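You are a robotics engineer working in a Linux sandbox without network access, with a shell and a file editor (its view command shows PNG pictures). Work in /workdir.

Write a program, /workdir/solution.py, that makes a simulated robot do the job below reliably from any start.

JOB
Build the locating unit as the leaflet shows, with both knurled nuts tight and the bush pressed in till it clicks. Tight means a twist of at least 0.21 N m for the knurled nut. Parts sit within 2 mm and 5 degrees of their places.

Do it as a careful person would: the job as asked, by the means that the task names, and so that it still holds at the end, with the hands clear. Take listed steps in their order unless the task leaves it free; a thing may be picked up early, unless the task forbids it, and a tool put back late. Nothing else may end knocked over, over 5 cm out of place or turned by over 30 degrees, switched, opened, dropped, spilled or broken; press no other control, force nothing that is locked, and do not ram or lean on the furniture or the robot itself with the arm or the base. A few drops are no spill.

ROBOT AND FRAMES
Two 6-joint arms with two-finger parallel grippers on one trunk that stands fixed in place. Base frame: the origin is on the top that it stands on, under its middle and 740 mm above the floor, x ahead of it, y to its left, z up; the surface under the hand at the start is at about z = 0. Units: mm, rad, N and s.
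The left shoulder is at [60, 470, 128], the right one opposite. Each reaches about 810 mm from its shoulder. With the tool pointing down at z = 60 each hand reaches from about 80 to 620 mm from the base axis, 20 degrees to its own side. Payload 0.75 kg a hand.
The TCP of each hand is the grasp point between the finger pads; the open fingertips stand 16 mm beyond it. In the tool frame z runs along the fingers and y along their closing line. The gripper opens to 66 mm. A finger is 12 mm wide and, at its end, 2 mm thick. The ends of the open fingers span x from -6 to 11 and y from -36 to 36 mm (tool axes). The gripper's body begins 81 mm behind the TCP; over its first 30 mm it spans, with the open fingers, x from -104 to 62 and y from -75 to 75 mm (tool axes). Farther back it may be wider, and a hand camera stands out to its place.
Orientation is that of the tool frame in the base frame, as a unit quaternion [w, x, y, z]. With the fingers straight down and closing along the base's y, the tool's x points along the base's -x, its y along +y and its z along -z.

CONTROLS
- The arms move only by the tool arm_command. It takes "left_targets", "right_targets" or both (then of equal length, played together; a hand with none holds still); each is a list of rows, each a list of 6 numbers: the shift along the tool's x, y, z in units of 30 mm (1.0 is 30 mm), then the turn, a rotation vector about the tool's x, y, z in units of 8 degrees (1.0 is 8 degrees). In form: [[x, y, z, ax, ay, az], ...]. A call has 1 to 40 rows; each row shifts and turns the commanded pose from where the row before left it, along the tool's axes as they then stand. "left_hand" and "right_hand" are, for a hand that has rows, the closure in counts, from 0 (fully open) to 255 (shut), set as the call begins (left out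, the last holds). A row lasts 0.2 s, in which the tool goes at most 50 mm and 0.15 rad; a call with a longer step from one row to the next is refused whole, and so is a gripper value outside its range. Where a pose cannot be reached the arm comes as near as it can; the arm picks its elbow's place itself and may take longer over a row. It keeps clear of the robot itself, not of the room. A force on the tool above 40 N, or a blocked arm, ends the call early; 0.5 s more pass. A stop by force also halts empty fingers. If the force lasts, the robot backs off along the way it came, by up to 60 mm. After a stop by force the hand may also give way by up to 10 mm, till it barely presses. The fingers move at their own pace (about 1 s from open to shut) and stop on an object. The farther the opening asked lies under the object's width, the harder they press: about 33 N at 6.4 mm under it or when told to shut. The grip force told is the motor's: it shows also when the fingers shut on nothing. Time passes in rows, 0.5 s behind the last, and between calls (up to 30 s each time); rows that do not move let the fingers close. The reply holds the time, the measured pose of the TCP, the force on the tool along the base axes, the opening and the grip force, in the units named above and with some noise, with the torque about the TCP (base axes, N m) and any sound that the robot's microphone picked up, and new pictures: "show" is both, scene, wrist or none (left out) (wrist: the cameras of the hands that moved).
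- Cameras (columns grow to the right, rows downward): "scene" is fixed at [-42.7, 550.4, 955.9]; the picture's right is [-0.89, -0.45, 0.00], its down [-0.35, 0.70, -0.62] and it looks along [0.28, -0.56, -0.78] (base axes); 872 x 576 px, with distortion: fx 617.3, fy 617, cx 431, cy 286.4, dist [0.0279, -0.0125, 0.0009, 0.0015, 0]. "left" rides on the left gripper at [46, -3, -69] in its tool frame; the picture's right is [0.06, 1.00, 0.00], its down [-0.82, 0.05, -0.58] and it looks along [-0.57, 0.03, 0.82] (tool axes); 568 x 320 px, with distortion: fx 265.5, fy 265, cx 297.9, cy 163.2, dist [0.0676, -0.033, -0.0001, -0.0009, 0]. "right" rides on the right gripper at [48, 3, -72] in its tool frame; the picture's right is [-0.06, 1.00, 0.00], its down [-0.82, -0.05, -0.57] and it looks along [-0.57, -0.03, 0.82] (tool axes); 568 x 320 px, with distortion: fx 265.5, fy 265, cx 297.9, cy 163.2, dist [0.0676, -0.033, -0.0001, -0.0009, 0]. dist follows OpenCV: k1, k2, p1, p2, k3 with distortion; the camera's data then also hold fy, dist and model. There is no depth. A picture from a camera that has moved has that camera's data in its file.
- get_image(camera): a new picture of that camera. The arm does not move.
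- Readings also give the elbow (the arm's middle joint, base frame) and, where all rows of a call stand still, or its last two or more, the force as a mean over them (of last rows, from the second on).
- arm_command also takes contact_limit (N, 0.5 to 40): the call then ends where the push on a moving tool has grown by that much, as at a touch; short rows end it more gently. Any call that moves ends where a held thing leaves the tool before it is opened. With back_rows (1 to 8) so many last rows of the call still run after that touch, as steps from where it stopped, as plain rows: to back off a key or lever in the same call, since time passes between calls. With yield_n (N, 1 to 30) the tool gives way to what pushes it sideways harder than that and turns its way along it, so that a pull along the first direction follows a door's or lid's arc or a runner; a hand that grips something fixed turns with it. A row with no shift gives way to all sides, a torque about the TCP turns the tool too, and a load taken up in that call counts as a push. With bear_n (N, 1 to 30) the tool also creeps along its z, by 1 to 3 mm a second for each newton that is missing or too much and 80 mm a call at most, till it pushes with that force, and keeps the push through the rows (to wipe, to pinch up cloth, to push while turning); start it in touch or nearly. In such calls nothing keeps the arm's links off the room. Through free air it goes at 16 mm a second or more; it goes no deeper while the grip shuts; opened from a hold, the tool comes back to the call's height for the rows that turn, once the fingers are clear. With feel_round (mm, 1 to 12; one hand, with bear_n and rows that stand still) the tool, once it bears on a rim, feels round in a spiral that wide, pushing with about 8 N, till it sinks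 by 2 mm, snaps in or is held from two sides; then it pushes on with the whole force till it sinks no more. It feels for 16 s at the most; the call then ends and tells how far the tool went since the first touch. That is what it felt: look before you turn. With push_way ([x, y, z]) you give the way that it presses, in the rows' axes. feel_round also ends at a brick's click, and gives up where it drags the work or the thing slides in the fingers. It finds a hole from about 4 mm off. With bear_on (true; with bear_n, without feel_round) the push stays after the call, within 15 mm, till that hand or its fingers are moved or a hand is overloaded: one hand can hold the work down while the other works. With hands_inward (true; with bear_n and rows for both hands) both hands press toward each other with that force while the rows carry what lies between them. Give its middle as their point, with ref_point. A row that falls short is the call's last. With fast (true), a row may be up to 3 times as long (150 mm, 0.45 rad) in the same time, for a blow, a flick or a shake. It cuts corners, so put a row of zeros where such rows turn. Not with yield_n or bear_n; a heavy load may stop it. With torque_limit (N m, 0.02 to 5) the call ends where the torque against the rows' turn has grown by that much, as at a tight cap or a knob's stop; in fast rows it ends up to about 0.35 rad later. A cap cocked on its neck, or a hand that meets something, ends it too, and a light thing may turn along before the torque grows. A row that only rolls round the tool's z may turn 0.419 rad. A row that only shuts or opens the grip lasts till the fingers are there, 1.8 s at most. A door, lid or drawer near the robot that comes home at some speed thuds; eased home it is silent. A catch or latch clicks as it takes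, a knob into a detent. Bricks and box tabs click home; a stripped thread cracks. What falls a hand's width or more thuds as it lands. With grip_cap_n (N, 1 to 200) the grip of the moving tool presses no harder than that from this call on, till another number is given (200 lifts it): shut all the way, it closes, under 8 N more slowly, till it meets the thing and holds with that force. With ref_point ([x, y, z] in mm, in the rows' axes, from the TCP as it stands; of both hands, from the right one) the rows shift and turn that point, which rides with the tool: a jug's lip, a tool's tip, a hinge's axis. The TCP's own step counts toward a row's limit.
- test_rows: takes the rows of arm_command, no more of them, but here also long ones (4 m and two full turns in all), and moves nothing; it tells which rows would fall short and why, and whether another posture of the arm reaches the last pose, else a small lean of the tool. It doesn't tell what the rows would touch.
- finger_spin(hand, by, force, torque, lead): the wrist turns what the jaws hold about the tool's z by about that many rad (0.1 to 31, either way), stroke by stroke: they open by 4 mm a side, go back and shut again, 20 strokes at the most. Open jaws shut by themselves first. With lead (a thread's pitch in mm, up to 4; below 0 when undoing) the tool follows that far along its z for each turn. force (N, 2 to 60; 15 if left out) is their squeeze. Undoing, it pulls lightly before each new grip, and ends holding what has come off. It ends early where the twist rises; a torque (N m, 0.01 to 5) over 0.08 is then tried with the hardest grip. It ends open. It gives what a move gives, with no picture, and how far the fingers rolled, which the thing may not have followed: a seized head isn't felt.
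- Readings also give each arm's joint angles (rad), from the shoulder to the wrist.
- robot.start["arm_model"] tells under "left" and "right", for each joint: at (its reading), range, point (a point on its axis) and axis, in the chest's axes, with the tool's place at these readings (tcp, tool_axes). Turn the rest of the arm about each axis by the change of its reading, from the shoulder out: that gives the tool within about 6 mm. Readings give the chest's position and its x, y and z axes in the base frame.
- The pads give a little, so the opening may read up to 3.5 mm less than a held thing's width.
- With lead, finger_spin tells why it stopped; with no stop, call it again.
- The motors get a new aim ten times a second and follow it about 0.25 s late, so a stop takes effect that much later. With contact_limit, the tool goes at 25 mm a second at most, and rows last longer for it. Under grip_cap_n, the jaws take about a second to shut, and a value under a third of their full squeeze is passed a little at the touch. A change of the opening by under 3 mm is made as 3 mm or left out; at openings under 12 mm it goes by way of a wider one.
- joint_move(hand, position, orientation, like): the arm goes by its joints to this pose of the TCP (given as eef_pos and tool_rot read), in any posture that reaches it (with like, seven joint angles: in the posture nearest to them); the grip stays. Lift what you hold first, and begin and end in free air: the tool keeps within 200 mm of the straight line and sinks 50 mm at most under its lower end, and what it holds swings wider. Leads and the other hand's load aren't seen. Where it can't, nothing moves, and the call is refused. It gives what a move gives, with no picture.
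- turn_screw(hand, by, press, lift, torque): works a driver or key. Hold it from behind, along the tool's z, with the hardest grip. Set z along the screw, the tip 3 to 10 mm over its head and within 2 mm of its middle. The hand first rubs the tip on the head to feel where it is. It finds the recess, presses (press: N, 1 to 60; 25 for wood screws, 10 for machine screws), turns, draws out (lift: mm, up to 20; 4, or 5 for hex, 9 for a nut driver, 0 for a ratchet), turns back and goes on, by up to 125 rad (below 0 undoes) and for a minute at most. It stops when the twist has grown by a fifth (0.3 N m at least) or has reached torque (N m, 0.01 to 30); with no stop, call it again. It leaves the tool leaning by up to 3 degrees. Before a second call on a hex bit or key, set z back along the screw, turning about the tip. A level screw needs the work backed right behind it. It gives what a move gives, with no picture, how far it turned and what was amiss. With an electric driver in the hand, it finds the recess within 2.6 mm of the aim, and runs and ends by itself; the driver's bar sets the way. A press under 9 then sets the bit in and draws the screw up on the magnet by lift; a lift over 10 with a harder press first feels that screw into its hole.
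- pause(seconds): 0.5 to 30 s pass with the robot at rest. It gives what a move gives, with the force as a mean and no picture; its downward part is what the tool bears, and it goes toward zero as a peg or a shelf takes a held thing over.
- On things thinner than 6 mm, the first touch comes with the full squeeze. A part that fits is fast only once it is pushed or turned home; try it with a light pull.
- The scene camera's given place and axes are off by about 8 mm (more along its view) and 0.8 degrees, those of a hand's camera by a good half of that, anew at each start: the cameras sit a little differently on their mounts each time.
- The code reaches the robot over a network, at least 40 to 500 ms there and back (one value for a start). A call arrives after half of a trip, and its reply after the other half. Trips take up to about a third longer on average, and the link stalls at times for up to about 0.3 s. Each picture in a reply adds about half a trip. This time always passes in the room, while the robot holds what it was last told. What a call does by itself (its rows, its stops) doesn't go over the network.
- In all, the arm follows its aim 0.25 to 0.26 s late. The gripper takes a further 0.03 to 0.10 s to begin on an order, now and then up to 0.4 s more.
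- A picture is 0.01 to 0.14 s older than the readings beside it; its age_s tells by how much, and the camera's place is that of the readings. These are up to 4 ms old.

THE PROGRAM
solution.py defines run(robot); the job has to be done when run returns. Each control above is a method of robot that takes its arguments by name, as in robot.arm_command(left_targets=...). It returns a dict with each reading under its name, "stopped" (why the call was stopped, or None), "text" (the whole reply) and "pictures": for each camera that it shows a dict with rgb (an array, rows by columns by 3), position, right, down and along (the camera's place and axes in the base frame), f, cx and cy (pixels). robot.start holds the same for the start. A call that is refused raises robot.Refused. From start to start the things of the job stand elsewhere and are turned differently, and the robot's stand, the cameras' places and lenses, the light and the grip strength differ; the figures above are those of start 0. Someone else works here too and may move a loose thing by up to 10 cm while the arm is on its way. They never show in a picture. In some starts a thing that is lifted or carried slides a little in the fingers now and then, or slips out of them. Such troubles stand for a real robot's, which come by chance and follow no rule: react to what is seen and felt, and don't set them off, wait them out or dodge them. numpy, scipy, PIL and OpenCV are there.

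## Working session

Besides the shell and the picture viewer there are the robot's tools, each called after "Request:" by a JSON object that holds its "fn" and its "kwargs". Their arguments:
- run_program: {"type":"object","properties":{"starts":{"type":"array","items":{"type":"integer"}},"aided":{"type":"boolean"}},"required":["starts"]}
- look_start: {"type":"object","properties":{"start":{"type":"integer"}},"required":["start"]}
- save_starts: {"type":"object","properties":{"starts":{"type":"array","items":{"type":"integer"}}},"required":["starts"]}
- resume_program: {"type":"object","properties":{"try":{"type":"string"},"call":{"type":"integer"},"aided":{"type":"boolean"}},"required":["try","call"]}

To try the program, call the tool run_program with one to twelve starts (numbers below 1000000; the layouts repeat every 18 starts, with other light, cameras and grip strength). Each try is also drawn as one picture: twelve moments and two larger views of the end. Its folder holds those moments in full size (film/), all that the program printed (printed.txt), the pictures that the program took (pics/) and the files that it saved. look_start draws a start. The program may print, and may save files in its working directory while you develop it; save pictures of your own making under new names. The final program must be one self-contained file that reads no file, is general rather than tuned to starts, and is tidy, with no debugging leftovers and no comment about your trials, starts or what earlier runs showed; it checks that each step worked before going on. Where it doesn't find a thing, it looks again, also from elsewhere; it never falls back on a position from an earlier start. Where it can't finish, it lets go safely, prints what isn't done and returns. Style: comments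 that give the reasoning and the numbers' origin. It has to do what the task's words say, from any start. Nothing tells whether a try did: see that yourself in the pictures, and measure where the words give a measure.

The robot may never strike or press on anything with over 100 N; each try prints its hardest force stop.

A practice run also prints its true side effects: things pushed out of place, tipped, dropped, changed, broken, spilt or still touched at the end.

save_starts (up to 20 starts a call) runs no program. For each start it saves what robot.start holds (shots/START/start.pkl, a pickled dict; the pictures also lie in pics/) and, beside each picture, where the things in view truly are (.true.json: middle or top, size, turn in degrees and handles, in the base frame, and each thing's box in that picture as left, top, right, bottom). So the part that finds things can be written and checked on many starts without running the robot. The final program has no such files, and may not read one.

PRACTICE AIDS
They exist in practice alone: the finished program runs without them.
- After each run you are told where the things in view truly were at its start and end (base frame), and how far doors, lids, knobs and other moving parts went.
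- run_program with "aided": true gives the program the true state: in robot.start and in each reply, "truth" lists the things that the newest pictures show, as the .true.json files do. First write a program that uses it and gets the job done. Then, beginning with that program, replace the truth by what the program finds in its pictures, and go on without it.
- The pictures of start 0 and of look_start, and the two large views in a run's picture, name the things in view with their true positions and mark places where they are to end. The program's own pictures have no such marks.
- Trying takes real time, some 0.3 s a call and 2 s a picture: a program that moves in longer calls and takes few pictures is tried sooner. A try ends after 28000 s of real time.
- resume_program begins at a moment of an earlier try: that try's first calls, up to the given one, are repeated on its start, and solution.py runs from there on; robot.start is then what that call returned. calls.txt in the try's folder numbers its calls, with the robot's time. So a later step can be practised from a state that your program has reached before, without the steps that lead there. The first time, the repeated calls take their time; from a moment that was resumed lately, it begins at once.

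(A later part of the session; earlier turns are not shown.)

```bash
cd /workdir && cat src/d_world.py
```

```text
# ---------------------------------------------------------------------------------------------- the estimate

class Thing:
    """Something with an uncertain pose relative to its parent (None for the robot's base frame)."""

    def __init__(self, kind=None):
        self.kind, self.shape = kind, SHAPES.get(kind, Shape())
        self.parent, self.local, self.slots = None, np.eye(4), None
        self.credit = 1    # how often it was seen, less how often it was plainly not there

    @property
    def pose(self):
        return self.local if self.parent is None else self.parent.pose @ self.local

    def twists(self):
        """How an error in each of its six values moves it, as twists in the base frame."""
        return adjoint(self.pose)

    def correct(self, step):
        self.local = moved(self.local, step)


class Joints(Thing):
    """An arm's end. Its six values are the joints' offsets from their readings, which stay nearly constant."""

    def __init__(self, hand):
        super().__init__()
        self.hand, self.reading, self.offsets = hand, np.zeros(6), np.zeros(6)

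    @property
    def pose(self):
        return forward(self.hand, self.reading + self.offsets)

    def twists(self):
        axes, points, _ = links(self.hand, self.reading + self.offsets)
        return np.c_[np.cross(points, axes), axes].T

    def correct(self, step):
        self.offsets = self.offsets + step


def spread(across, up, tilt, turn):
    """Standard deviations of a pose: sideways and along its z in mm, tilt and turn in degrees."""
    return np.array([across, across, up, tilt * DEG, tilt * DEG, turn * DEG])


class World:
    """One Kalman filter over the arms, the cameras and all things that have been found."""

    # What no number of edges makes up for: a model's small errors and the lens's.
    FIT_FLOOR = np.diag(spread(0.12, 0.2, 0.12, 0.08) ** 2)

    def __init__(self):
        self.things, self.covariance = [], np.zeros((0, 0))
        self.wood, self.bare = {}, np.zeros(GRID.shape[:2], bool)

    def put(self, thing, local, deviations, parent=None):
        """Enters a thing, or forgets what was known of it."""
        if thing.slots is None:
            thing.slots = slice(len(self.covariance), len(self.covariance) + 6)
            self.covariance = np.pad(self.covariance, (0, 6))
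        if thing not in self.things:
            self.things.append(thing)
        thing.local, thing.parent = local, parent
        self.fade(thing, 0, deviations)
        return thing

    def fade(self, thing, keep, deviations, about=np.eye(4)):
        """Keeps a share of a thing's error and adds new uncertainty, with turns about a point of the thing."""
        self.covariance[thing.slots] *= keep
        self.covariance[:, thing.slots] *= keep
        self.covariance[thing.slots, thing.slots] += adjoint(about) * np.square(deviations) @ adjoint(about).T

    def drop(self, thing):
        self.things = [each for each in self.things if thing not in (each, each.parent)]

    def all(self, kind):
        return [thing for thing in self.things if thing.kind == kind]

    def loose(self, kinds):
        return [thing for thing in self.things if thing.kind in kinds and thing.parent is None]

    def solids(self, frame=np.eye(4), without=()):
        into = inverse(frame)
        placed = [(into @ thing.pose, thing.shape.solids) for thing in self.things if thing not in without]
        return Solids([(where @ middle, half, is_round) for where, solids in placed + [(into, STAND)]
                       for middle, half, is_round in solids])

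    def relative(self, camera, thing):
        """A thing's pose in a camera, how it depends on the filter's values, and its covariance."""
        jacobian = np.zeros((6, len(self.covariance)))
        for link, sign in ((thing, 1), (camera, -1)):
            while link is not None:
                jacobian[:, link.slots] += sign * link.twists()
                link = link.parent
        jacobian = adjoint(inverse(thing.pose)) @ jacobian
        return inverse(camera.pose) @ thing.pose, jacobian, jacobian @ self.covariance @ jacobian.T + self.FIT_FLOOR

    def absorb(self, thing, match):
        """The filter's update, repeated because the first corrections of the joints are large."""
        soften = np.linalg.inv(np.eye(6) + match.information @ self.FIT_FLOOR)
        information, pull = soften @ match.information, soften @ match.pull
        total = np.zeros(len(self.covariance))
        for _ in range(3):
            expected, jacobian, _ = self.relative(match.view.camera, thing)
            shared = self.covariance @ jacobian.T
            gain = shared @ np.linalg.inv(np.eye(6) + information @ jacobian @ shared)
            step = gain @ (pull - information @ (between(match.pose, expected) - jacobian @ total)) - total
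            total += step
            for each in self.things:
                each.correct(step[each.slots])
        self.covariance = self.covariance - gain @ information @ shared.T
        self.covariance = (self.covariance + self.covariance.T) / 2

    def view(self, picture, camera):
        """Prepares a picture. Colours are judged against the wood in each camera's first, wide picture."""
        view = View(picture, camera)
        if camera not in self.wood:
            tints = view.tints[view.valid > 0]
            wooden = (tints[:, 0] > 0.1) & (tints[:, 0] < 0.5) & (tints[:, 1] < -0.18) & (tints[:, 1] > -0.7) & (tints[:, 2] > 4.2)
            self.wood[camera] = np.median(tints[wooden if wooden.any() else ~wooden], axis=0)
        view.wood = self.wood[camera]
        return view

    def match(self, view, thing, shape=None):
        """Fits a thing near where it is expected, as widely as that is uncertain. Nothing is changed yet."""
        shape = shape or thing.shape
        expected, _, covariance = self.relative(view.camera, thing)
        others = self.solids(view.camera.pose, without=[thing])
        pixel = max(expected[2, 3], 50) / view.focal[0]
        deviations = np.sqrt(np.diag(covariance))
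        radius = min(3 * deviations[:2].max(), 120)
        swing = 2.5 * deviations[5] if shape.period else 0
        starts = [expected]
        if radius + swing * shape.radius > 6 * pixel and expected[2, 3] > 50:
            # Turn and height are stepped so that the outline shifts by some five pixels from one to the next.
            span = shape.radius / pixel / 5
            turns = np.linspace(-swing, swing, 2 * min(round(swing * span), 5) + 1) if swing * span > 0.5 else [0]
            rise = 2.5 * deviations[2]
            count = min(round(rise / np.linalg.norm(expected[:3, 3]) * span), 6)
            tried = [expected @ pose((0, 0, up), rot_z(turn)) for turn in turns
                     for up in (np.linspace(-rise, rise, 2 * count + 1) if count else [0])]
            starts += [start for _, start in best_shifts(view, shape, tried, expected[:3, :2].T, radius)[:6]]
        blur = radius + 3 * (deviations[2] + deviations[3:5].max() * shape.radius)
        matches = [Match(view, shape, start, expected, covariance, others, np.clip(blur / pixel, 3, 8)) for start in starts]
        return max(matches, key=lambda match: match.merit)

    def track(self, view, thing, shape=None, quality=0.5):
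        """Updates a thing from a view if it is there. Where it had to be sought widely, a poor fit may be chance."""
        match, wide = self.match(view, thing, shape), np.diag(self.relative(view.camera, thing)[2]).max() > 10 ** 2
        found = match.convincing and match.quality > quality and (not wide or (match.seen > 0.4 and match.quality > 0.7))
        if found:
            self.absorb(thing, match)
        return found

    def turned_over(self, view, part):
        """Notes if a part is upside down after all. From afar, or along its axis, it passes for an upright one."""
        flipped = TOPPLED.get(part.kind, [None])[-1]
        if part.shape is not SHAPES[part.kind] or not flipped or flipped.period:
            return False
        match = self.match(view, part, flipped)
        if match.convincing and match.merit > self.match(view, part).merit + 0.02:
            part.shape = flipped
        return part.shape is flipped

    @staticmethod
    def in_sight(view, thing):
        return view.shows(apply(inverse(view.camera.pose) @ thing.pose, thing.shape.fixed_edges[:, :3])).mean() > 0.4

    def track_held(self, view, part, pinch):
        """Updates a part that is pinched at a point along its y. It may have slid on the pads or swung between them."""
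        steady = self.match(view, part)
        if steady.seen > 0.15 and steady.rims < 0.7:
            # The pin has the leverage to be swung far, and an outline that can't be mistaken.
            fits = [(self._slid(view, part, pinch, swing), swing) for swing in ((0, 40, -40, 80, -80) if part.kind == 'pin' else (0,))]
            slid, swing = max(fits, key=lambda fit: fit[0].merit - 0.1 * (fit[1] != 0))
            # One camera tells little about depth and tilt, so a slide counts only if it shifts the outline clearly.
            rims = part.shape.fixed_edges[:, :3]
            shift = np.linalg.norm(view.project(apply(slid.pose, rims)) - view.project(apply(steady.pose, rims)), axis=1).mean()
            if slid.seen > 0.15 and slid.quality > (0.7 if swing else 0.5) and slid.rims > max(steady.rims + 0.3, 0.7) and shift > 3:
                print(f'    SLID {swing} {between(inverse(view.camera.pose) @ part.pose @ pinch, slid.pose @ pinch).round(2)} rims {steady.rims:.2f} -> {slid.rims:.2f} q {slid.quality:.2f} seen {slid.seen:.2f}')  # dbg
                part.local = swung(part.local, pinch, swing)
                self.fade(part, 1, SLIDE, pinch)
                return self.absorb(part, slid)
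        if steady.seen > 0.15 and steady.quality > 0.5:
            self.absorb(part, steady)
        else:  # dbg
            print(f'    held part unseen q {steady.quality:.2f} c {steady.colour:.2f} seen {steady.seen:.2f}')  # dbg

    def _slid(self, view, part, pinch, swing):
        """The best fit of a held part that has slid by some mm and swung by about so many degrees."""
        expected, _, covariance = self.relative(view.camera, part)
        expected, covariance = swung(expected, pinch, swing), covariance + adjoint(pinch) * SLIDE ** 2 @ adjoint(pinch).T
        starts = [swung(expected, pinch, more) for more in range(-20, 21, 4)]
        starts = starts[3:8] + [start for _, start in best_shifts(view, part.shape, starts, expected[:3, [0, 2]].T, 8)[:4]]
        others = self.solids(view.camera.pose, without=[part])
        return max((Match(view, part.shape, start, expected, covariance, others, 8) for start in starts), key=lambda match: match.merit)

    def review(self, view):
        """Checks the loose parts in a view, and drops what was a false find or has been taken away."""
        for part in self.loose(PARTS):
            if np.linalg.norm(part.pose[:3, 3] - view.camera.pose[:3, 3]) < sight(part.kind):
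                match = self.match(view, part)
                if match.seen > 0.3 and match.convincing and match.quality > 0.58:
                    self.absorb(part, match)
                    part.credit = min(part.credit + 1, 3)
                elif match.seen > 0.5:
                    part.credit -= 1
                    print(f'    missed {part.kind} {part.pose[:3, 3].round()} q {match.quality:.2f} seen {match.seen:.2f} credit {part.credit}')  # dbg
                    if not part.credit:
                        self.drop(part)

    def note_bare_top(self, view):
        """Marks where the wood shows: there is clutter on the top that has no model."""
        points = apply(inverse(view.camera.pose), GRID)
        self.bare |= view.shows(points) & (points[..., 2] < 500) & (sample(view.like('wood'), view.project(points)) > 0.5)

    def shown(self, view, farthest):
        """The cells of the top on which a part would show whole, and near enough."""
        points = apply(inverse(view.camera.pose), CELLS + (0, 0, BASE_TOP + 1))
        in_sight = cv2.erode((view.shows(points) & (np.linalg.norm(points, axis=2) < farthest)).astype(np.uint8), np.ones((5, 5)))
        return (in_sight > 0) & ~self.solids(view.camera.pose).hide(points.reshape(-1, 3), np.zeros(3)).reshape(in_sight.shape)

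    def postures(self, kind, places, astray):
        """For each place, how a thing can rest there, as (shape, height): as it is kept, or in any way if it is astray."""
        floors = [(0.0, None)] * len(places)
        for thing in self.things:
            if thing.shape.deck and kind in PARTS:
                under = thing.shape.body.distance(apply(inverse(thing.pose), np.c_[places, 0 * places[:, 0] + thing.pose[2, 3] + 1.5])) < 0
                top = round(thing.pose[2, 3] + thing.shape.deck)
                floors = [(top, thing.kind) if covers and top > floor[0] else floor for covers, floor in zip(under, floors)]
        every = [([KEPT[kind, below]] if (kind, below) in KEPT else [])
                 + [(shape if below else ON_WOOD.get(shape, shape), height) for shape in [SHAPES[kind]] + TOPPLED.get(kind, [])]
                 for height, below in floors]
        home = 'board' if kind in ON_BOARD else None
        return every if astray else [postures[:below == home] for postures, (_, below) in zip(every, floors)]

    def search(self, view, kind, astray):
        """Looks for one more thing of a kind. Gives the best find, as enter takes it, or None."""
        view = self._without_known_edges(view) if astray else view
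        into, others = inverse(view.camera.pose), self.solids(view.camera.pose)
        rounds = Solids([(into @ thing.pose @ solid[0], *solid[1:]) for thing in self.things for solid in thing.shape.solids if solid[2]])
        places = LEAFLET_SEEDS if kind == 'leaflet' else self._seeds(view, kind)
        proposals = {}
        for place, postures in zip(places, self.postures(kind, places, astray)):
            for rank, (shape, height) in enumerate(postures):
                # Turning in steps that shift its far end by 8 mm keeps an outline within the blur of the coarse search.
                turns = np.arange(0, shape.period, 8 / shape.radius) if shape.period else [0]
                if kind == 'leaflet':
                    turns = np.arange(-0.5, 0.5, 0.05)
                starts = [into @ pose((*place, height), rot_z(turn)) for turn in turns]
                for score, start in best_shifts(view, shape, starts, into[:3, :2].T, 0.4 * shape.radius + 15 if is_large(kind) else 22)[:2]:
                    proposals.setdefault(shape, []).append((score, start, height, rank))
        finds = []
        for shape, entries in proposals.items():
            entries = (entry for entry in sorted(entries, key=lambda entry: -entry[0]) if self._stands_free(shape, entry[1], others, rounds))
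            for _, start, height, rank in itertools.islice(entries, 12):
                # A plate that was dropped may lie aslant on something.
                for doubt, deviations in enumerate([RESTING, ASLANT] if astray and shape.deck else [RESTING]):
                    covariance = self._covariance_at(view.camera, view.camera.pose @ start) + np.diag(deviations ** 2)
                    match = Match(view, shape, start, start, covariance, others, 6 + 2 * doubt)
                    if (self._is_find(kind, match) and self._stands_free(shape, match.pose, others, rounds)
                            and (shape, height) in self.postures(kind, (view.camera.pose @ match.pose)[None, :2, 3], astray)[0]):
                        finds.append((match.merit - 0.04 * min(rank, 2) - 0.12 * doubt, match, height, deviations))
        return max(finds, key=lambda find: find[0])[1:] if finds else None

    def _without_known_edges(self, view):
        """With all postures to choose from, some shape would be found along the edges of what is known."""
        valid = view.valid.copy()
        for thing in self.things:
            where = inverse(view.camera.pose) @ thing.pose
            edges = thing.shape.edges(inverse(where)[:3, 3])
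            ends = apply(where, edges[:, None, :3] + np.array([[-3], [3]]) * edges[:, None, 3:6])
            cv2.polylines(valid, view.project(ends[view.shows(ends).all(1)]).round().astype(np.int32), False, 0, 2)
        return view.variant(valid=valid)

    @staticmethod
    def _is_find(kind, match):
        """The leaflet is too big for one picture, but a corner with two clean edges tells enough."""
        seen, quality = {'leaflet': (0.18, 0.85), 'board': (0.4, 0.8), 'base': (0.4, 0.72)}.get(kind, (0.4, 0.65))
        # Any two lines side by side pass for a dowel's flanks, though seldom in the hue.
        rims = 0.62 if kind == 'dowel' and not match.shape.by_hue else 0.5
        return match.convincing and match.colour > 0.4 and match.seen > seen and match.quality > quality and match.rims > rims

    @staticmethod
    def _stands_free(shape, where, others, rounds):
        """It may not lie within something known, nor line up with a known round thing, whose edges could pass for its own."""
        edges = apply(where, shape.edges(inverse(where)[:3, 3])[::3, :3])
        return (len(edges) > 0 and others.distance(apply(where, shape.skin)).min() > -2
                and rounds.hide(3 * edges, np.zeros(3), margin=1.5).mean() < 0.4)

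    def _seeds(self, view, kind):
        """Small things are sought all over the top; for the large ones only the best patches of their colour are tried."""
        shape, spacing = SHAPES[kind], 5 if is_large(kind) else 30
        places, middle = GRID[::spacing // 5, ::spacing // 5], shape.skin.mean(0)
        points = apply(inverse(view.camera.pose), places + (0, 0, middle[2] + 8))
        in_sight = view.shows(points) & (np.linalg.norm(points, axis=2) < sight(kind))
        if not is_large(kind):
            return places[cv2.dilate(in_sight.astype(np.uint8), np.ones((3, 3))) * (points[..., 2] > 40) > 0][:, :2]
        like, size = sample(view.like(shape.colour), view.project(points)) * in_sight, shape.radius / 3 / spacing
        patch = cv2.GaussianBlur(like, (0, 0), size) - 0.7 * cv2.GaussianBlur(like, (0, 0), 2.5 * size)
        peaks = (patch == cv2.dilate(patch, np.ones((int(2 * size) | 1,) * 2))) & (patch > 0.08)
        return places[peaks][np.argsort(-patch[peaks])[:8], :2] - (middle[0], 0)

    def _covariance_at(self, camera, where):
        """How uncertain a known pose is as a camera sees it."""
        probe = Thing()
        probe.local, probe.slots = where, slice(0, 6)
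        _, jacobian, _ = self.relative(camera, probe)
        jacobian[:, probe.slots] -= np.eye(6)
        return jacobian @ self.covariance @ jacobian.T

    def enter(self, kind, match, height, deviations):
        """Enters a thing that was found, with the rails under a shim and the wall behind the base."""
        thing, where = Thing(kind), match.view.camera.pose @ match.pose
        level = pose((*where[:2, 3], height), rot_z(heading(where[:3, 0])))
        thing.shape = match.shape
        self.put(thing, level if deviations is RESTING else where, deviations * (3, 3, 1, 1, 1, 2))
        self.absorb(thing, match)
        if 'shim' in kind and height == RAIL_TOP and deviations is RESTING:
            self.put(Thing('rails'), raised(thing.pose, -RAIL_TOP), np.zeros(6))
        if kind == 'base':
            self.put(Thing('wall'), np.eye(4), np.zeros(6), thing)
        return thing


def swung(where, pinch, degrees):
    return where @ pinch @ pose(rotation=rot_y(degrees * DEG)) @ inverse(pinch)


def is_large(kind):
    return SHAPES[kind].radius > 50


def sight(kind):
    """Up to what distance a thing shows well enough: the smallest then span some ten pixels."""
    return 900 if kind in LANDMARKS else 330 if kind in ON_BOARD else 450


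LANDMARKS = ('base', 'leaflet', 'board')
ON_BOARD = ('nut', 'bush', 'washer', 'dowel')
PARTS = ('riser', 'green shim', 'blue shim', 'red shim', 'retainer', 'ring', *ON_BOARD, 'pin')
# The top in steps of 5 mm, and in cells of 20 mm.
GRID = np.stack(np.meshgrid(np.arange(-90, 760, 5.0), np.arange(-640, 641, 5.0), 0.0, indexing='ij'), -1)[:, :, 0]
CELLS = GRID[::4, ::4]
LEAFLET_SEEDS = np.array([(x, y) for x in range(400, 800, 120) for y in range(-420, 421, 120)], float)
# How far a part may get out of place in the fingers; the pads allow no more than a slide and a swing.
SLIDE = np.array([3, 0.5, 3, 0.7 * DEG, 7 * DEG, 0.7 * DEG])
# A thing that rests somewhere is level and at a known height; its place and turn are free.
RESTING, ASLANT = spread(10, 0.3, 0.2, 10), spread(10, 8, 7, 10)
```

```bash
cd /workdir && cat src/e_arm.py
```

```text
# ---------------------------------------------------------------------------------------------- moving an arm

ROW = np.repeat([30, 8 * DEG], 3)    # the units of arm_command's rows


class Trouble(Exception):
    """A step can't go on as planned, but may be tried again."""


class Stuck(Exception):
    """The job can't be finished."""


def quaternion_matrix(q):
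    w, axis = q[0], np.array(q[1:], float)
    return cv2.Rodrigues(unit(axis) * 2 * np.arctan2(np.linalg.norm(axis), w))[0]


def camera_pose(picture):
    u, _, v = np.linalg.svd(np.array([picture['right'], picture['down'], picture['along']]).T)
    return pose(picture['position'], u @ v)


def gripper_points(width):
    """Points on the gripper (tool frame) and the room that each needs. The fingertips' corners come first."""
    points = []
    # The fingers taper: their depth, their span in x, and their inner and outer faces from the opening.
    for z, low, high, inner, outer in ((15.5, -6, 9, 0, 2.5), (8, -6, 11, 0, 5.5), (0, -7, 12, 1, 9), (-9, -10, 14, 2, 13),
                                       (-18, -13, 16, 3, 18), (-30, -18, 22, 4, 30), (-45, -22, 25, 6, 40), (-62, -24, 25, 6, 42)):
        points += [(x, side * (width / 2 + y), z, 0 if z > -20 else 4)
                   for side in (-1, 1) for y in (inner, outer) for x in (low, (low + high) / 2, high)]
    points += [(x, y, -81, 10) for x in (-28, 0, 28) for y in np.linspace(-75, 75, 9)]
    points += [(x, y, -71, 10) for x in (42, 60) for y in (-18, 0, 18)]
    points += [(x, y, -94, 10) for x in (-104, -85, -65, -45) for y in (-20, 0, 20)]
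    points += [(x, 0, z, 35) for x, z in ((-85, -120), (-40, -130), (30, -115), (0, -160), (0, -200))]
    return np.array(points, float)


# With the elbow straighter than this, the joints' friction alone reads as 30 N and nears the robot's force stop.
BENT = 0.78


def ease(hand, q):
    """How far joint readings are from the nearest limit, in rad; below zero they are out of bounds.

    The ranges are those of arm_model, less a margin for friction. The elbow must stay bent, the wrist off
    its singular straight, and the robot refuses to swing an arm more than 77 degrees toward its mast.
    """
    waist = (-75.5 * DEG, 1.2) if hand == 'left' else (-1.2, 75.5 * DEG)
    low, high = np.array([waist, (-1.6, 1.17), (0.55, 2.9), (-2.0, 2.0), (0.3, 2.12), (-2.97, 2.97)]).T
    return np.minimum(q - low, high - q).min(-1)


class Arm:
    """Moves one arm to true poses and keeps its part of the filter up to date."""

    # What the joint offsets leave unexplained; it changes over some 150 mm of travel.
    SLACK = spread(0.4, 0.5, 0.12, 0.12)

    def __init__(self, robot, world, hand):
        self.robot, self.world, self.hand = robot, world, hand
        self.joints = world.put(Joints(hand), np.eye(4), np.array([2, 2, 2, 3, 3, 5]) * DEG)
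        self.tool = world.put(Thing(), np.eye(4), self.SLACK, self.joints)
        mount = inverse(self._read_pose(robot.start)) @ camera_pose(robot.start['pictures'][hand])
        self.camera = world.put(Thing(), mount, spread(4.5, 9, 0.45, 0.45), self.tool)
        self.joints.reading = joints_for(hand, self._read_pose(robot.start))
        self.held, self.grip, self.heard, self.moves = None, None, '', 0
        self.tried = []    # tool poses that have failed in the present step
        self.note(robot.start)
        self._lose_track()

    def _read_pose(self, reply):
        return pose(reply[self.hand + '_eef_pos'], quaternion_matrix(reply[self.hand + '_tool_rot']))

    def note(self, reply):
        """Takes in a reply's readings."""
        reading = joints_for(self.hand, self._read_pose(reply))
        way = np.abs(reading - self.joints.reading) @ (450, 450, 300, 150, 150, 50) / 150
        keep = np.exp(-way / 2)
        self.tool.local = moved(np.eye(4), keep * between(np.eye(4), self.tool.local))
        self.world.fade(self.tool, keep, np.sqrt(1 - keep ** 2) * self.SLACK)
        self.world.fade(self.joints, 1, np.full(6, 0.02 * DEG * np.sqrt(way)))
        self.joints.reading, self.reply, self.width = reading, reply, reply[self.hand + '_width']
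        self.heard += str(reply.get('heard') or '')
        self.moves += 1

    def _lose_track(self):
        """Rows add to the commanded pose, which can't be read; some calls change it by an unknown amount."""
        self.goal, self.command, self.on_track = self.joints.reading, self._read_pose(self.reply), False
        self.way, self.bias = np.zeros(6), self._friction(self.goal)[0]

    def regain_track(self):
        """A joint move to where the arm is sets the commanded pose outright. For free air only."""
        if not self.on_track:
            place, rotation = (list(self.reply[self.hand + name]) for name in ('_eef_pos', '_tool_rot'))
            like = list(self.reply[self.hand + '_joint angles'])
            try:
                reply = self.robot.joint_move(hand=self.hand, position=place, orientation=rotation, like=like)
            except self.robot.Refused:
                return
            self._lose_track()
            self.on_track = not reply['stopped']
            self.note(reply)

    def reading_for(self, tool):
        return (joints_for(self.hand, tool @ inverse(self.tool.local)) - self.joints.offsets + np.pi) % (2 * np.pi) - np.pi

    def pose_at(self, reading):
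        return forward(self.hand, reading + self.joints.offsets) @ self.tool.local

    @property
    def aim(self):
        """Where the tool is meant to be."""
        return self.pose_at(self.goal)

    @property
    def holding(self):
        """The pads give by up to 3.5 mm; fingers that are closer than that have lost their part."""
        return -5 < self.width - self.grip.width < 2

    def _friction(self, q):
        """How far each joint sags under gravity, and how far friction makes it trail; fitted to test moves."""
        _, points, tool = links(self.hand, q)
        elbow, wrist, hand = (np.hypot(*(p - SHOULDER[self.hand])[:2]) for p in (points[2], points[3], tool[:3, 3] - 100 * tool[:3, 2]))
        moment = 9.81e-3 * (0.5 * elbow * np.sign(q[1] + ELBOW_OFFSET) + 0.5 * wrist + 0.9 * hand)
        return np.array([0, 3.2 * moment, 6, 0, 3, 0]) * 1e-3, np.array([2.5, 1.9 * moment + 4.5, 6.5, 3, 3, 3]) * 1e-3

    def follow(self, path, opening=None, look=False, **options):
        """Leads the joints through a list of readings, a row or more for each. Gives a view if asked."""
        commands = []
        for q in path:
            self.way = np.where(abs(q - self.goal) > 4e-4, np.sign(q - self.goal), self.way)
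            sag, trail = self._friction(q)
            self.goal = q
            commands.append(q - sag + self.way * trail + self.bias)
        rows, last = [], joints_for(self.hand, self.command)
        for q in commands:
            # A row that only rolls the wrist may be nearly three times as long as another.
            most = 0.41 if abs(q - last)[:5].max() < 1e-7 else 0.14
            for count in itertools.count(int(abs(q - last).max() / 0.41) + 1):
                poses = [self.command] + [forward(self.hand, last + (q - last) * (i + 1) / count) for i in range(count)]
                steps = np.array([between(a, b) for a, b in zip(poses, poses[1:])])
                if np.linalg.norm(steps[:, :3], axis=1).max() < 40 and np.linalg.norm(steps[:, 3:], axis=1).max() < most:
                    break
            rows += (steps / ROW).round(6).tolist()
            self.command, last = poses[-1], q
        rows += [[0.0] * 6] * (2 if look else 1)
        if opening is not None:
            options[self.hand + '_hand'] = int(np.clip(round(255 * (1 - opening / 66.4)), 0, 255))
        for first in range(0, len(rows), 40):
            show = 'wrist' if look and first + 40 >= len(rows) else 'none'
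            try:
                reply = self.robot.arm_command(**{self.hand + '_targets': rows[first:first + 40]}, show=show, **options)
            except self.robot.Refused as refusal:
                reply = dict(self.reply, stopped=str(refusal))
            self.note(reply)
            if reply['stopped'] or 'out of reach' in reply['text']:
                self._lose_track()
                raise Trouble(f"the {self.hand} arm was stopped: {reply['stopped'] or 'out of reach'}")
        return self._view(reply) if look else None

    def _view(self, reply):
        return self.mask(self.world.view(reply['pictures'][self.hand], self.camera))

    def mask(self, view, outline_only=False):
        return view.without_fingers(inverse(self.camera.local), self.width, outline_only)

    def find_fingers(self, view):
        """Corrects the camera's mount on the fingers and masks them anew. Only a clean fit counts, as they have inner edges too."""
        self.world.track(view.variant(valid=view.frame), self.tool, fingers(self.width), quality=0.87)
        return self.mask(view)

    def look(self):
        return self.follow([], look=True)

    def line(self, start, end, step):
        """Readings along a straight line between two tool poses."""
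        twist = between(start, end)
        count = int(max(np.linalg.norm(twist[:3]), 300 * np.linalg.norm(twist[3:])) / step) + 1
        return [self.reading_for(moved(start, twist * (i + 1) / count)) for i in range(count)]

    def glide(self, target, step=3, **options):
        return self.follow(self.line(self.aim, target, step), **options)

    def approach(self, target, beyond=0, **options):
        """Comes down on a pose from 14 mm over it, and on by so much.

        Where a joint sticks depends on how it came, so each is brought in over a fresh stroke and always the
        same way; the error that is left then repeats itself and can be taken out.
        """
        over = self.reading_for(raised(target, 14))
        run_up = np.where(self.reading_for(target) - over < -2e-3, -1, 1) * np.array([6, 0, 0, 12, 0, 12]) * 1e-3
        path = self.line(self.aim, self.pose_at(over - run_up), 15) + [over - run_up, over - run_up / 2, over]
        return self.follow(path + self.line(raised(target, 14), raised(target, -beyond), 3.5), **options)

    def learn(self):
        """Takes out most of the error that the last move in free air has left; the rest of it is chance."""
        self.bias = self.bias + 0.7 * np.clip(self.goal - self.joints.reading, -0.025, 0.025)

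    def relax(self, tool):
        """Aims at a pose with no allowance for friction: the joints stay put, and give way alike to all sides."""
        self.goal = np.r_[self.reading_for(tool)[:5], self.goal[5]]
        self.way[:5] = 0

    def roll(self, angle, wait, **options):
        """Rolls the wrist to a reading, after some rows in which the fingers can move."""
        angles = np.linspace(self.goal[5], angle, int(abs(angle - self.goal[5]) / 0.4) + 2)[1:]
        return self.follow([self.goal] * wait + [np.r_[self.goal[:5], each] for each in angles], **options)

    @property
    def twist(self):
        """The torque against a clockwise roll. It comes from the roll's own motor, which has little friction."""
        return -np.dot(self.reply[self.hand + '_wrist_torque'], self._read_pose(self.reply)[:3, 2])

    def room(self, tool, width, solids, cargo=None):
        """The least free room around the gripper, and around what it holds, at a pose."""
        points = gripper_points(width) if cargo is None else np.vstack([gripper_points(width), cargo])
        places = apply(tool, points[:, :3])
        return (np.minimum(solids.distance(places), places[:, 2] + 2) - points[:, 3]).min()

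    def near_turret(self, tool):
        """The robot refuses no pose farther than this from the arm's foot; that was mapped with test_rows."""
        return np.linalg.norm(tool[:2, 3] - SHOULDER[self.hand][:2]) < 225 and tool[2, 3] < 135

    def admits(self, tool):
        """Whether the robot lets the hand come down to a pose, with 6 mm to spare toward the turret."""
        if not self.near_turret(tool):
            return True
        nearer = pose(6 * unit((SHOULDER[self.hand] - tool[:3, 3]) * (1, 1, 0))) @ tool
        over, *down = (self.reading_for(raised(nearer, up)) for up in (130, 45, -3))
        poses = [forward(self.hand, q) for q in [*np.linspace(joints_for(self.hand, self.command), over, 6), *down]]
        rows = [(between(a, b) / ROW).round(6).tolist() for a, b in zip(poses, poses[1:])]
        try:
            return 'fall short' not in self.robot.test_rows(**{self.hand + '_targets': rows})['text']
        except self.robot.Refused:
            return False

    def within_reach(self, tool):
        """The pose itself, or the same place with the tool leaning out as far as keeps the elbow bent."""
        out = tool[:2, 3] - SHOULDER[self.hand][:2]
        for lean in np.arange(0, 50, 2) * DEG:
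            leant = pose(tool[:3, 3], cv2.Rodrigues(np.r_[unit(out)[::-1] * (1, -1), 0] * lean)[0] @ tool[:3, :3])
            reading = self.reading_for(leant)
            if reading[2] > BENT - 0.08 and reading[4] < 2.1:
                break
        return leant

    def upright_path(self, tool, height):
        """Readings from a pose straight up to a height."""
        rises = np.linspace(0, max(height - tool[2, 3], 0), int(max(height - tool[2, 3], 0) / 18) + 2)
        return [self.reading_for(self.within_reach(raised(tool, rise))) for rise in rises]

    def travel(self, target, **options):
        """Goes up, across and down to a pose, at the lowest height that keeps well clear of everything."""
        solids, cargo = self.world.solids(without=[self.held]), None
        if self.held:
            edges = apply(self.held.local, self.held.shape.fixed_edges[::4, :3])
            cargo = np.c_[edges, np.zeros(len(edges))]
        width, routes = max(self.width, options.get('opening', 0)), []
        for height, tuck in itertools.product((0, 110, 140, 170, 200, 240, 290), (0, 0.5)):
            up, down = self.upright_path(self.aim, height), self.upright_path(target, height)[::-1]
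            # Tucking the arm in on the way takes the hand past the leaflet.
            count = int((abs(down[0] - up[-1]) * (500, 500, 400, 250, 250, 240)).max() / 30) + 2
            shares = np.linspace(0, 1, count)[:, None]
            across = up[-1] + shares * (down[0] - up[-1]) + tuck * np.sin(np.pi * shares) * (0, -0.6, 0.6, 0, 0, 0)
            finer = np.vstack([across, (across[1:] + across[:-1]) / 2])
            path = up + list(across[1:-1]) + down
            tools = [self.pose_at(q) for q in finer]
            if ease(self.hand, np.array(path)).min() > min(ease(self.hand, self.goal), 0) - 0.03 and not any(map(self.near_turret, tools)):
                routes.append((min(self.room(tool, width, solids, cargo) for tool in tools), path))
                if routes[-1][0] > 18:
                    break
        room, path = max(routes, key=lambda route: route[0], default=(0, None))
        if room < 4:
            raise Trouble(f'the {self.hand} arm has no free way')
        self.bias = np.zeros(6)
        return self.follow([q for before, q in zip([self.goal] + path, path) if abs(q - before).max() > 1e-4], **options)

    def park(self):
        """Out to the arm's own side, clear of the other arm."""
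        side = 1 if self.hand == 'left' else -1
        target = pose(SHOULDER[self.hand] + (210, side * 110, 200), rot_z(side * 0.48) @ DOWN)
        if np.linalg.norm(self.aim[:3, 3] - target[:3, 3]) > 40:
            self.travel(target)

    def viewpoints(self, target, distance, tilt, turn, leeway=40):
        """Tool poses that show a place over the fingertips, the best first.

        They keep near a distance, a tilt from straight above and a turn of the hand, the last within its leeway.
        """
        options = np.array(list(itertools.product(range(-leeway, leeway + 1, 20), (0, 12, 24), range(-30, 36, 5), (0, 35, 70))))
        turns, tilts, leans, farther = options[np.argsort(abs(options) @ (1 / 40, 1 / 10, 1 / 15, 1 / 30), kind='stable')].T
        out = heading(np.array(target[:2]) - SHOULDER[self.hand][:2])
        # The line of sight that passes over the fingertips lies 19 degrees off the tool's axis.
        rotations = rot_z(out) @ rot_y(-leans * DEG) @ rot_z((turn + turns) * DEG) @ rot_y((19 - tilt - tilts) * DEG) @ DOWN
        ahead = self.camera.local[:3, 3] + np.outer(distance + farther, rot_y(-19 * DEG)[:, 2])
        tools = pose(target - np.einsum('nij,nj->ni', rotations, ahead), rotations)
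        readings, solids = self.reading_for(tools), self.world.solids(without=[self.held])
        return (tool for tool in tools[(ease(self.hand, readings) > 0.03) & (readings[:, 2] > BENT)]
                if not self.near_turret(tool) and self.room(tool, 66, solids) > 25)
```

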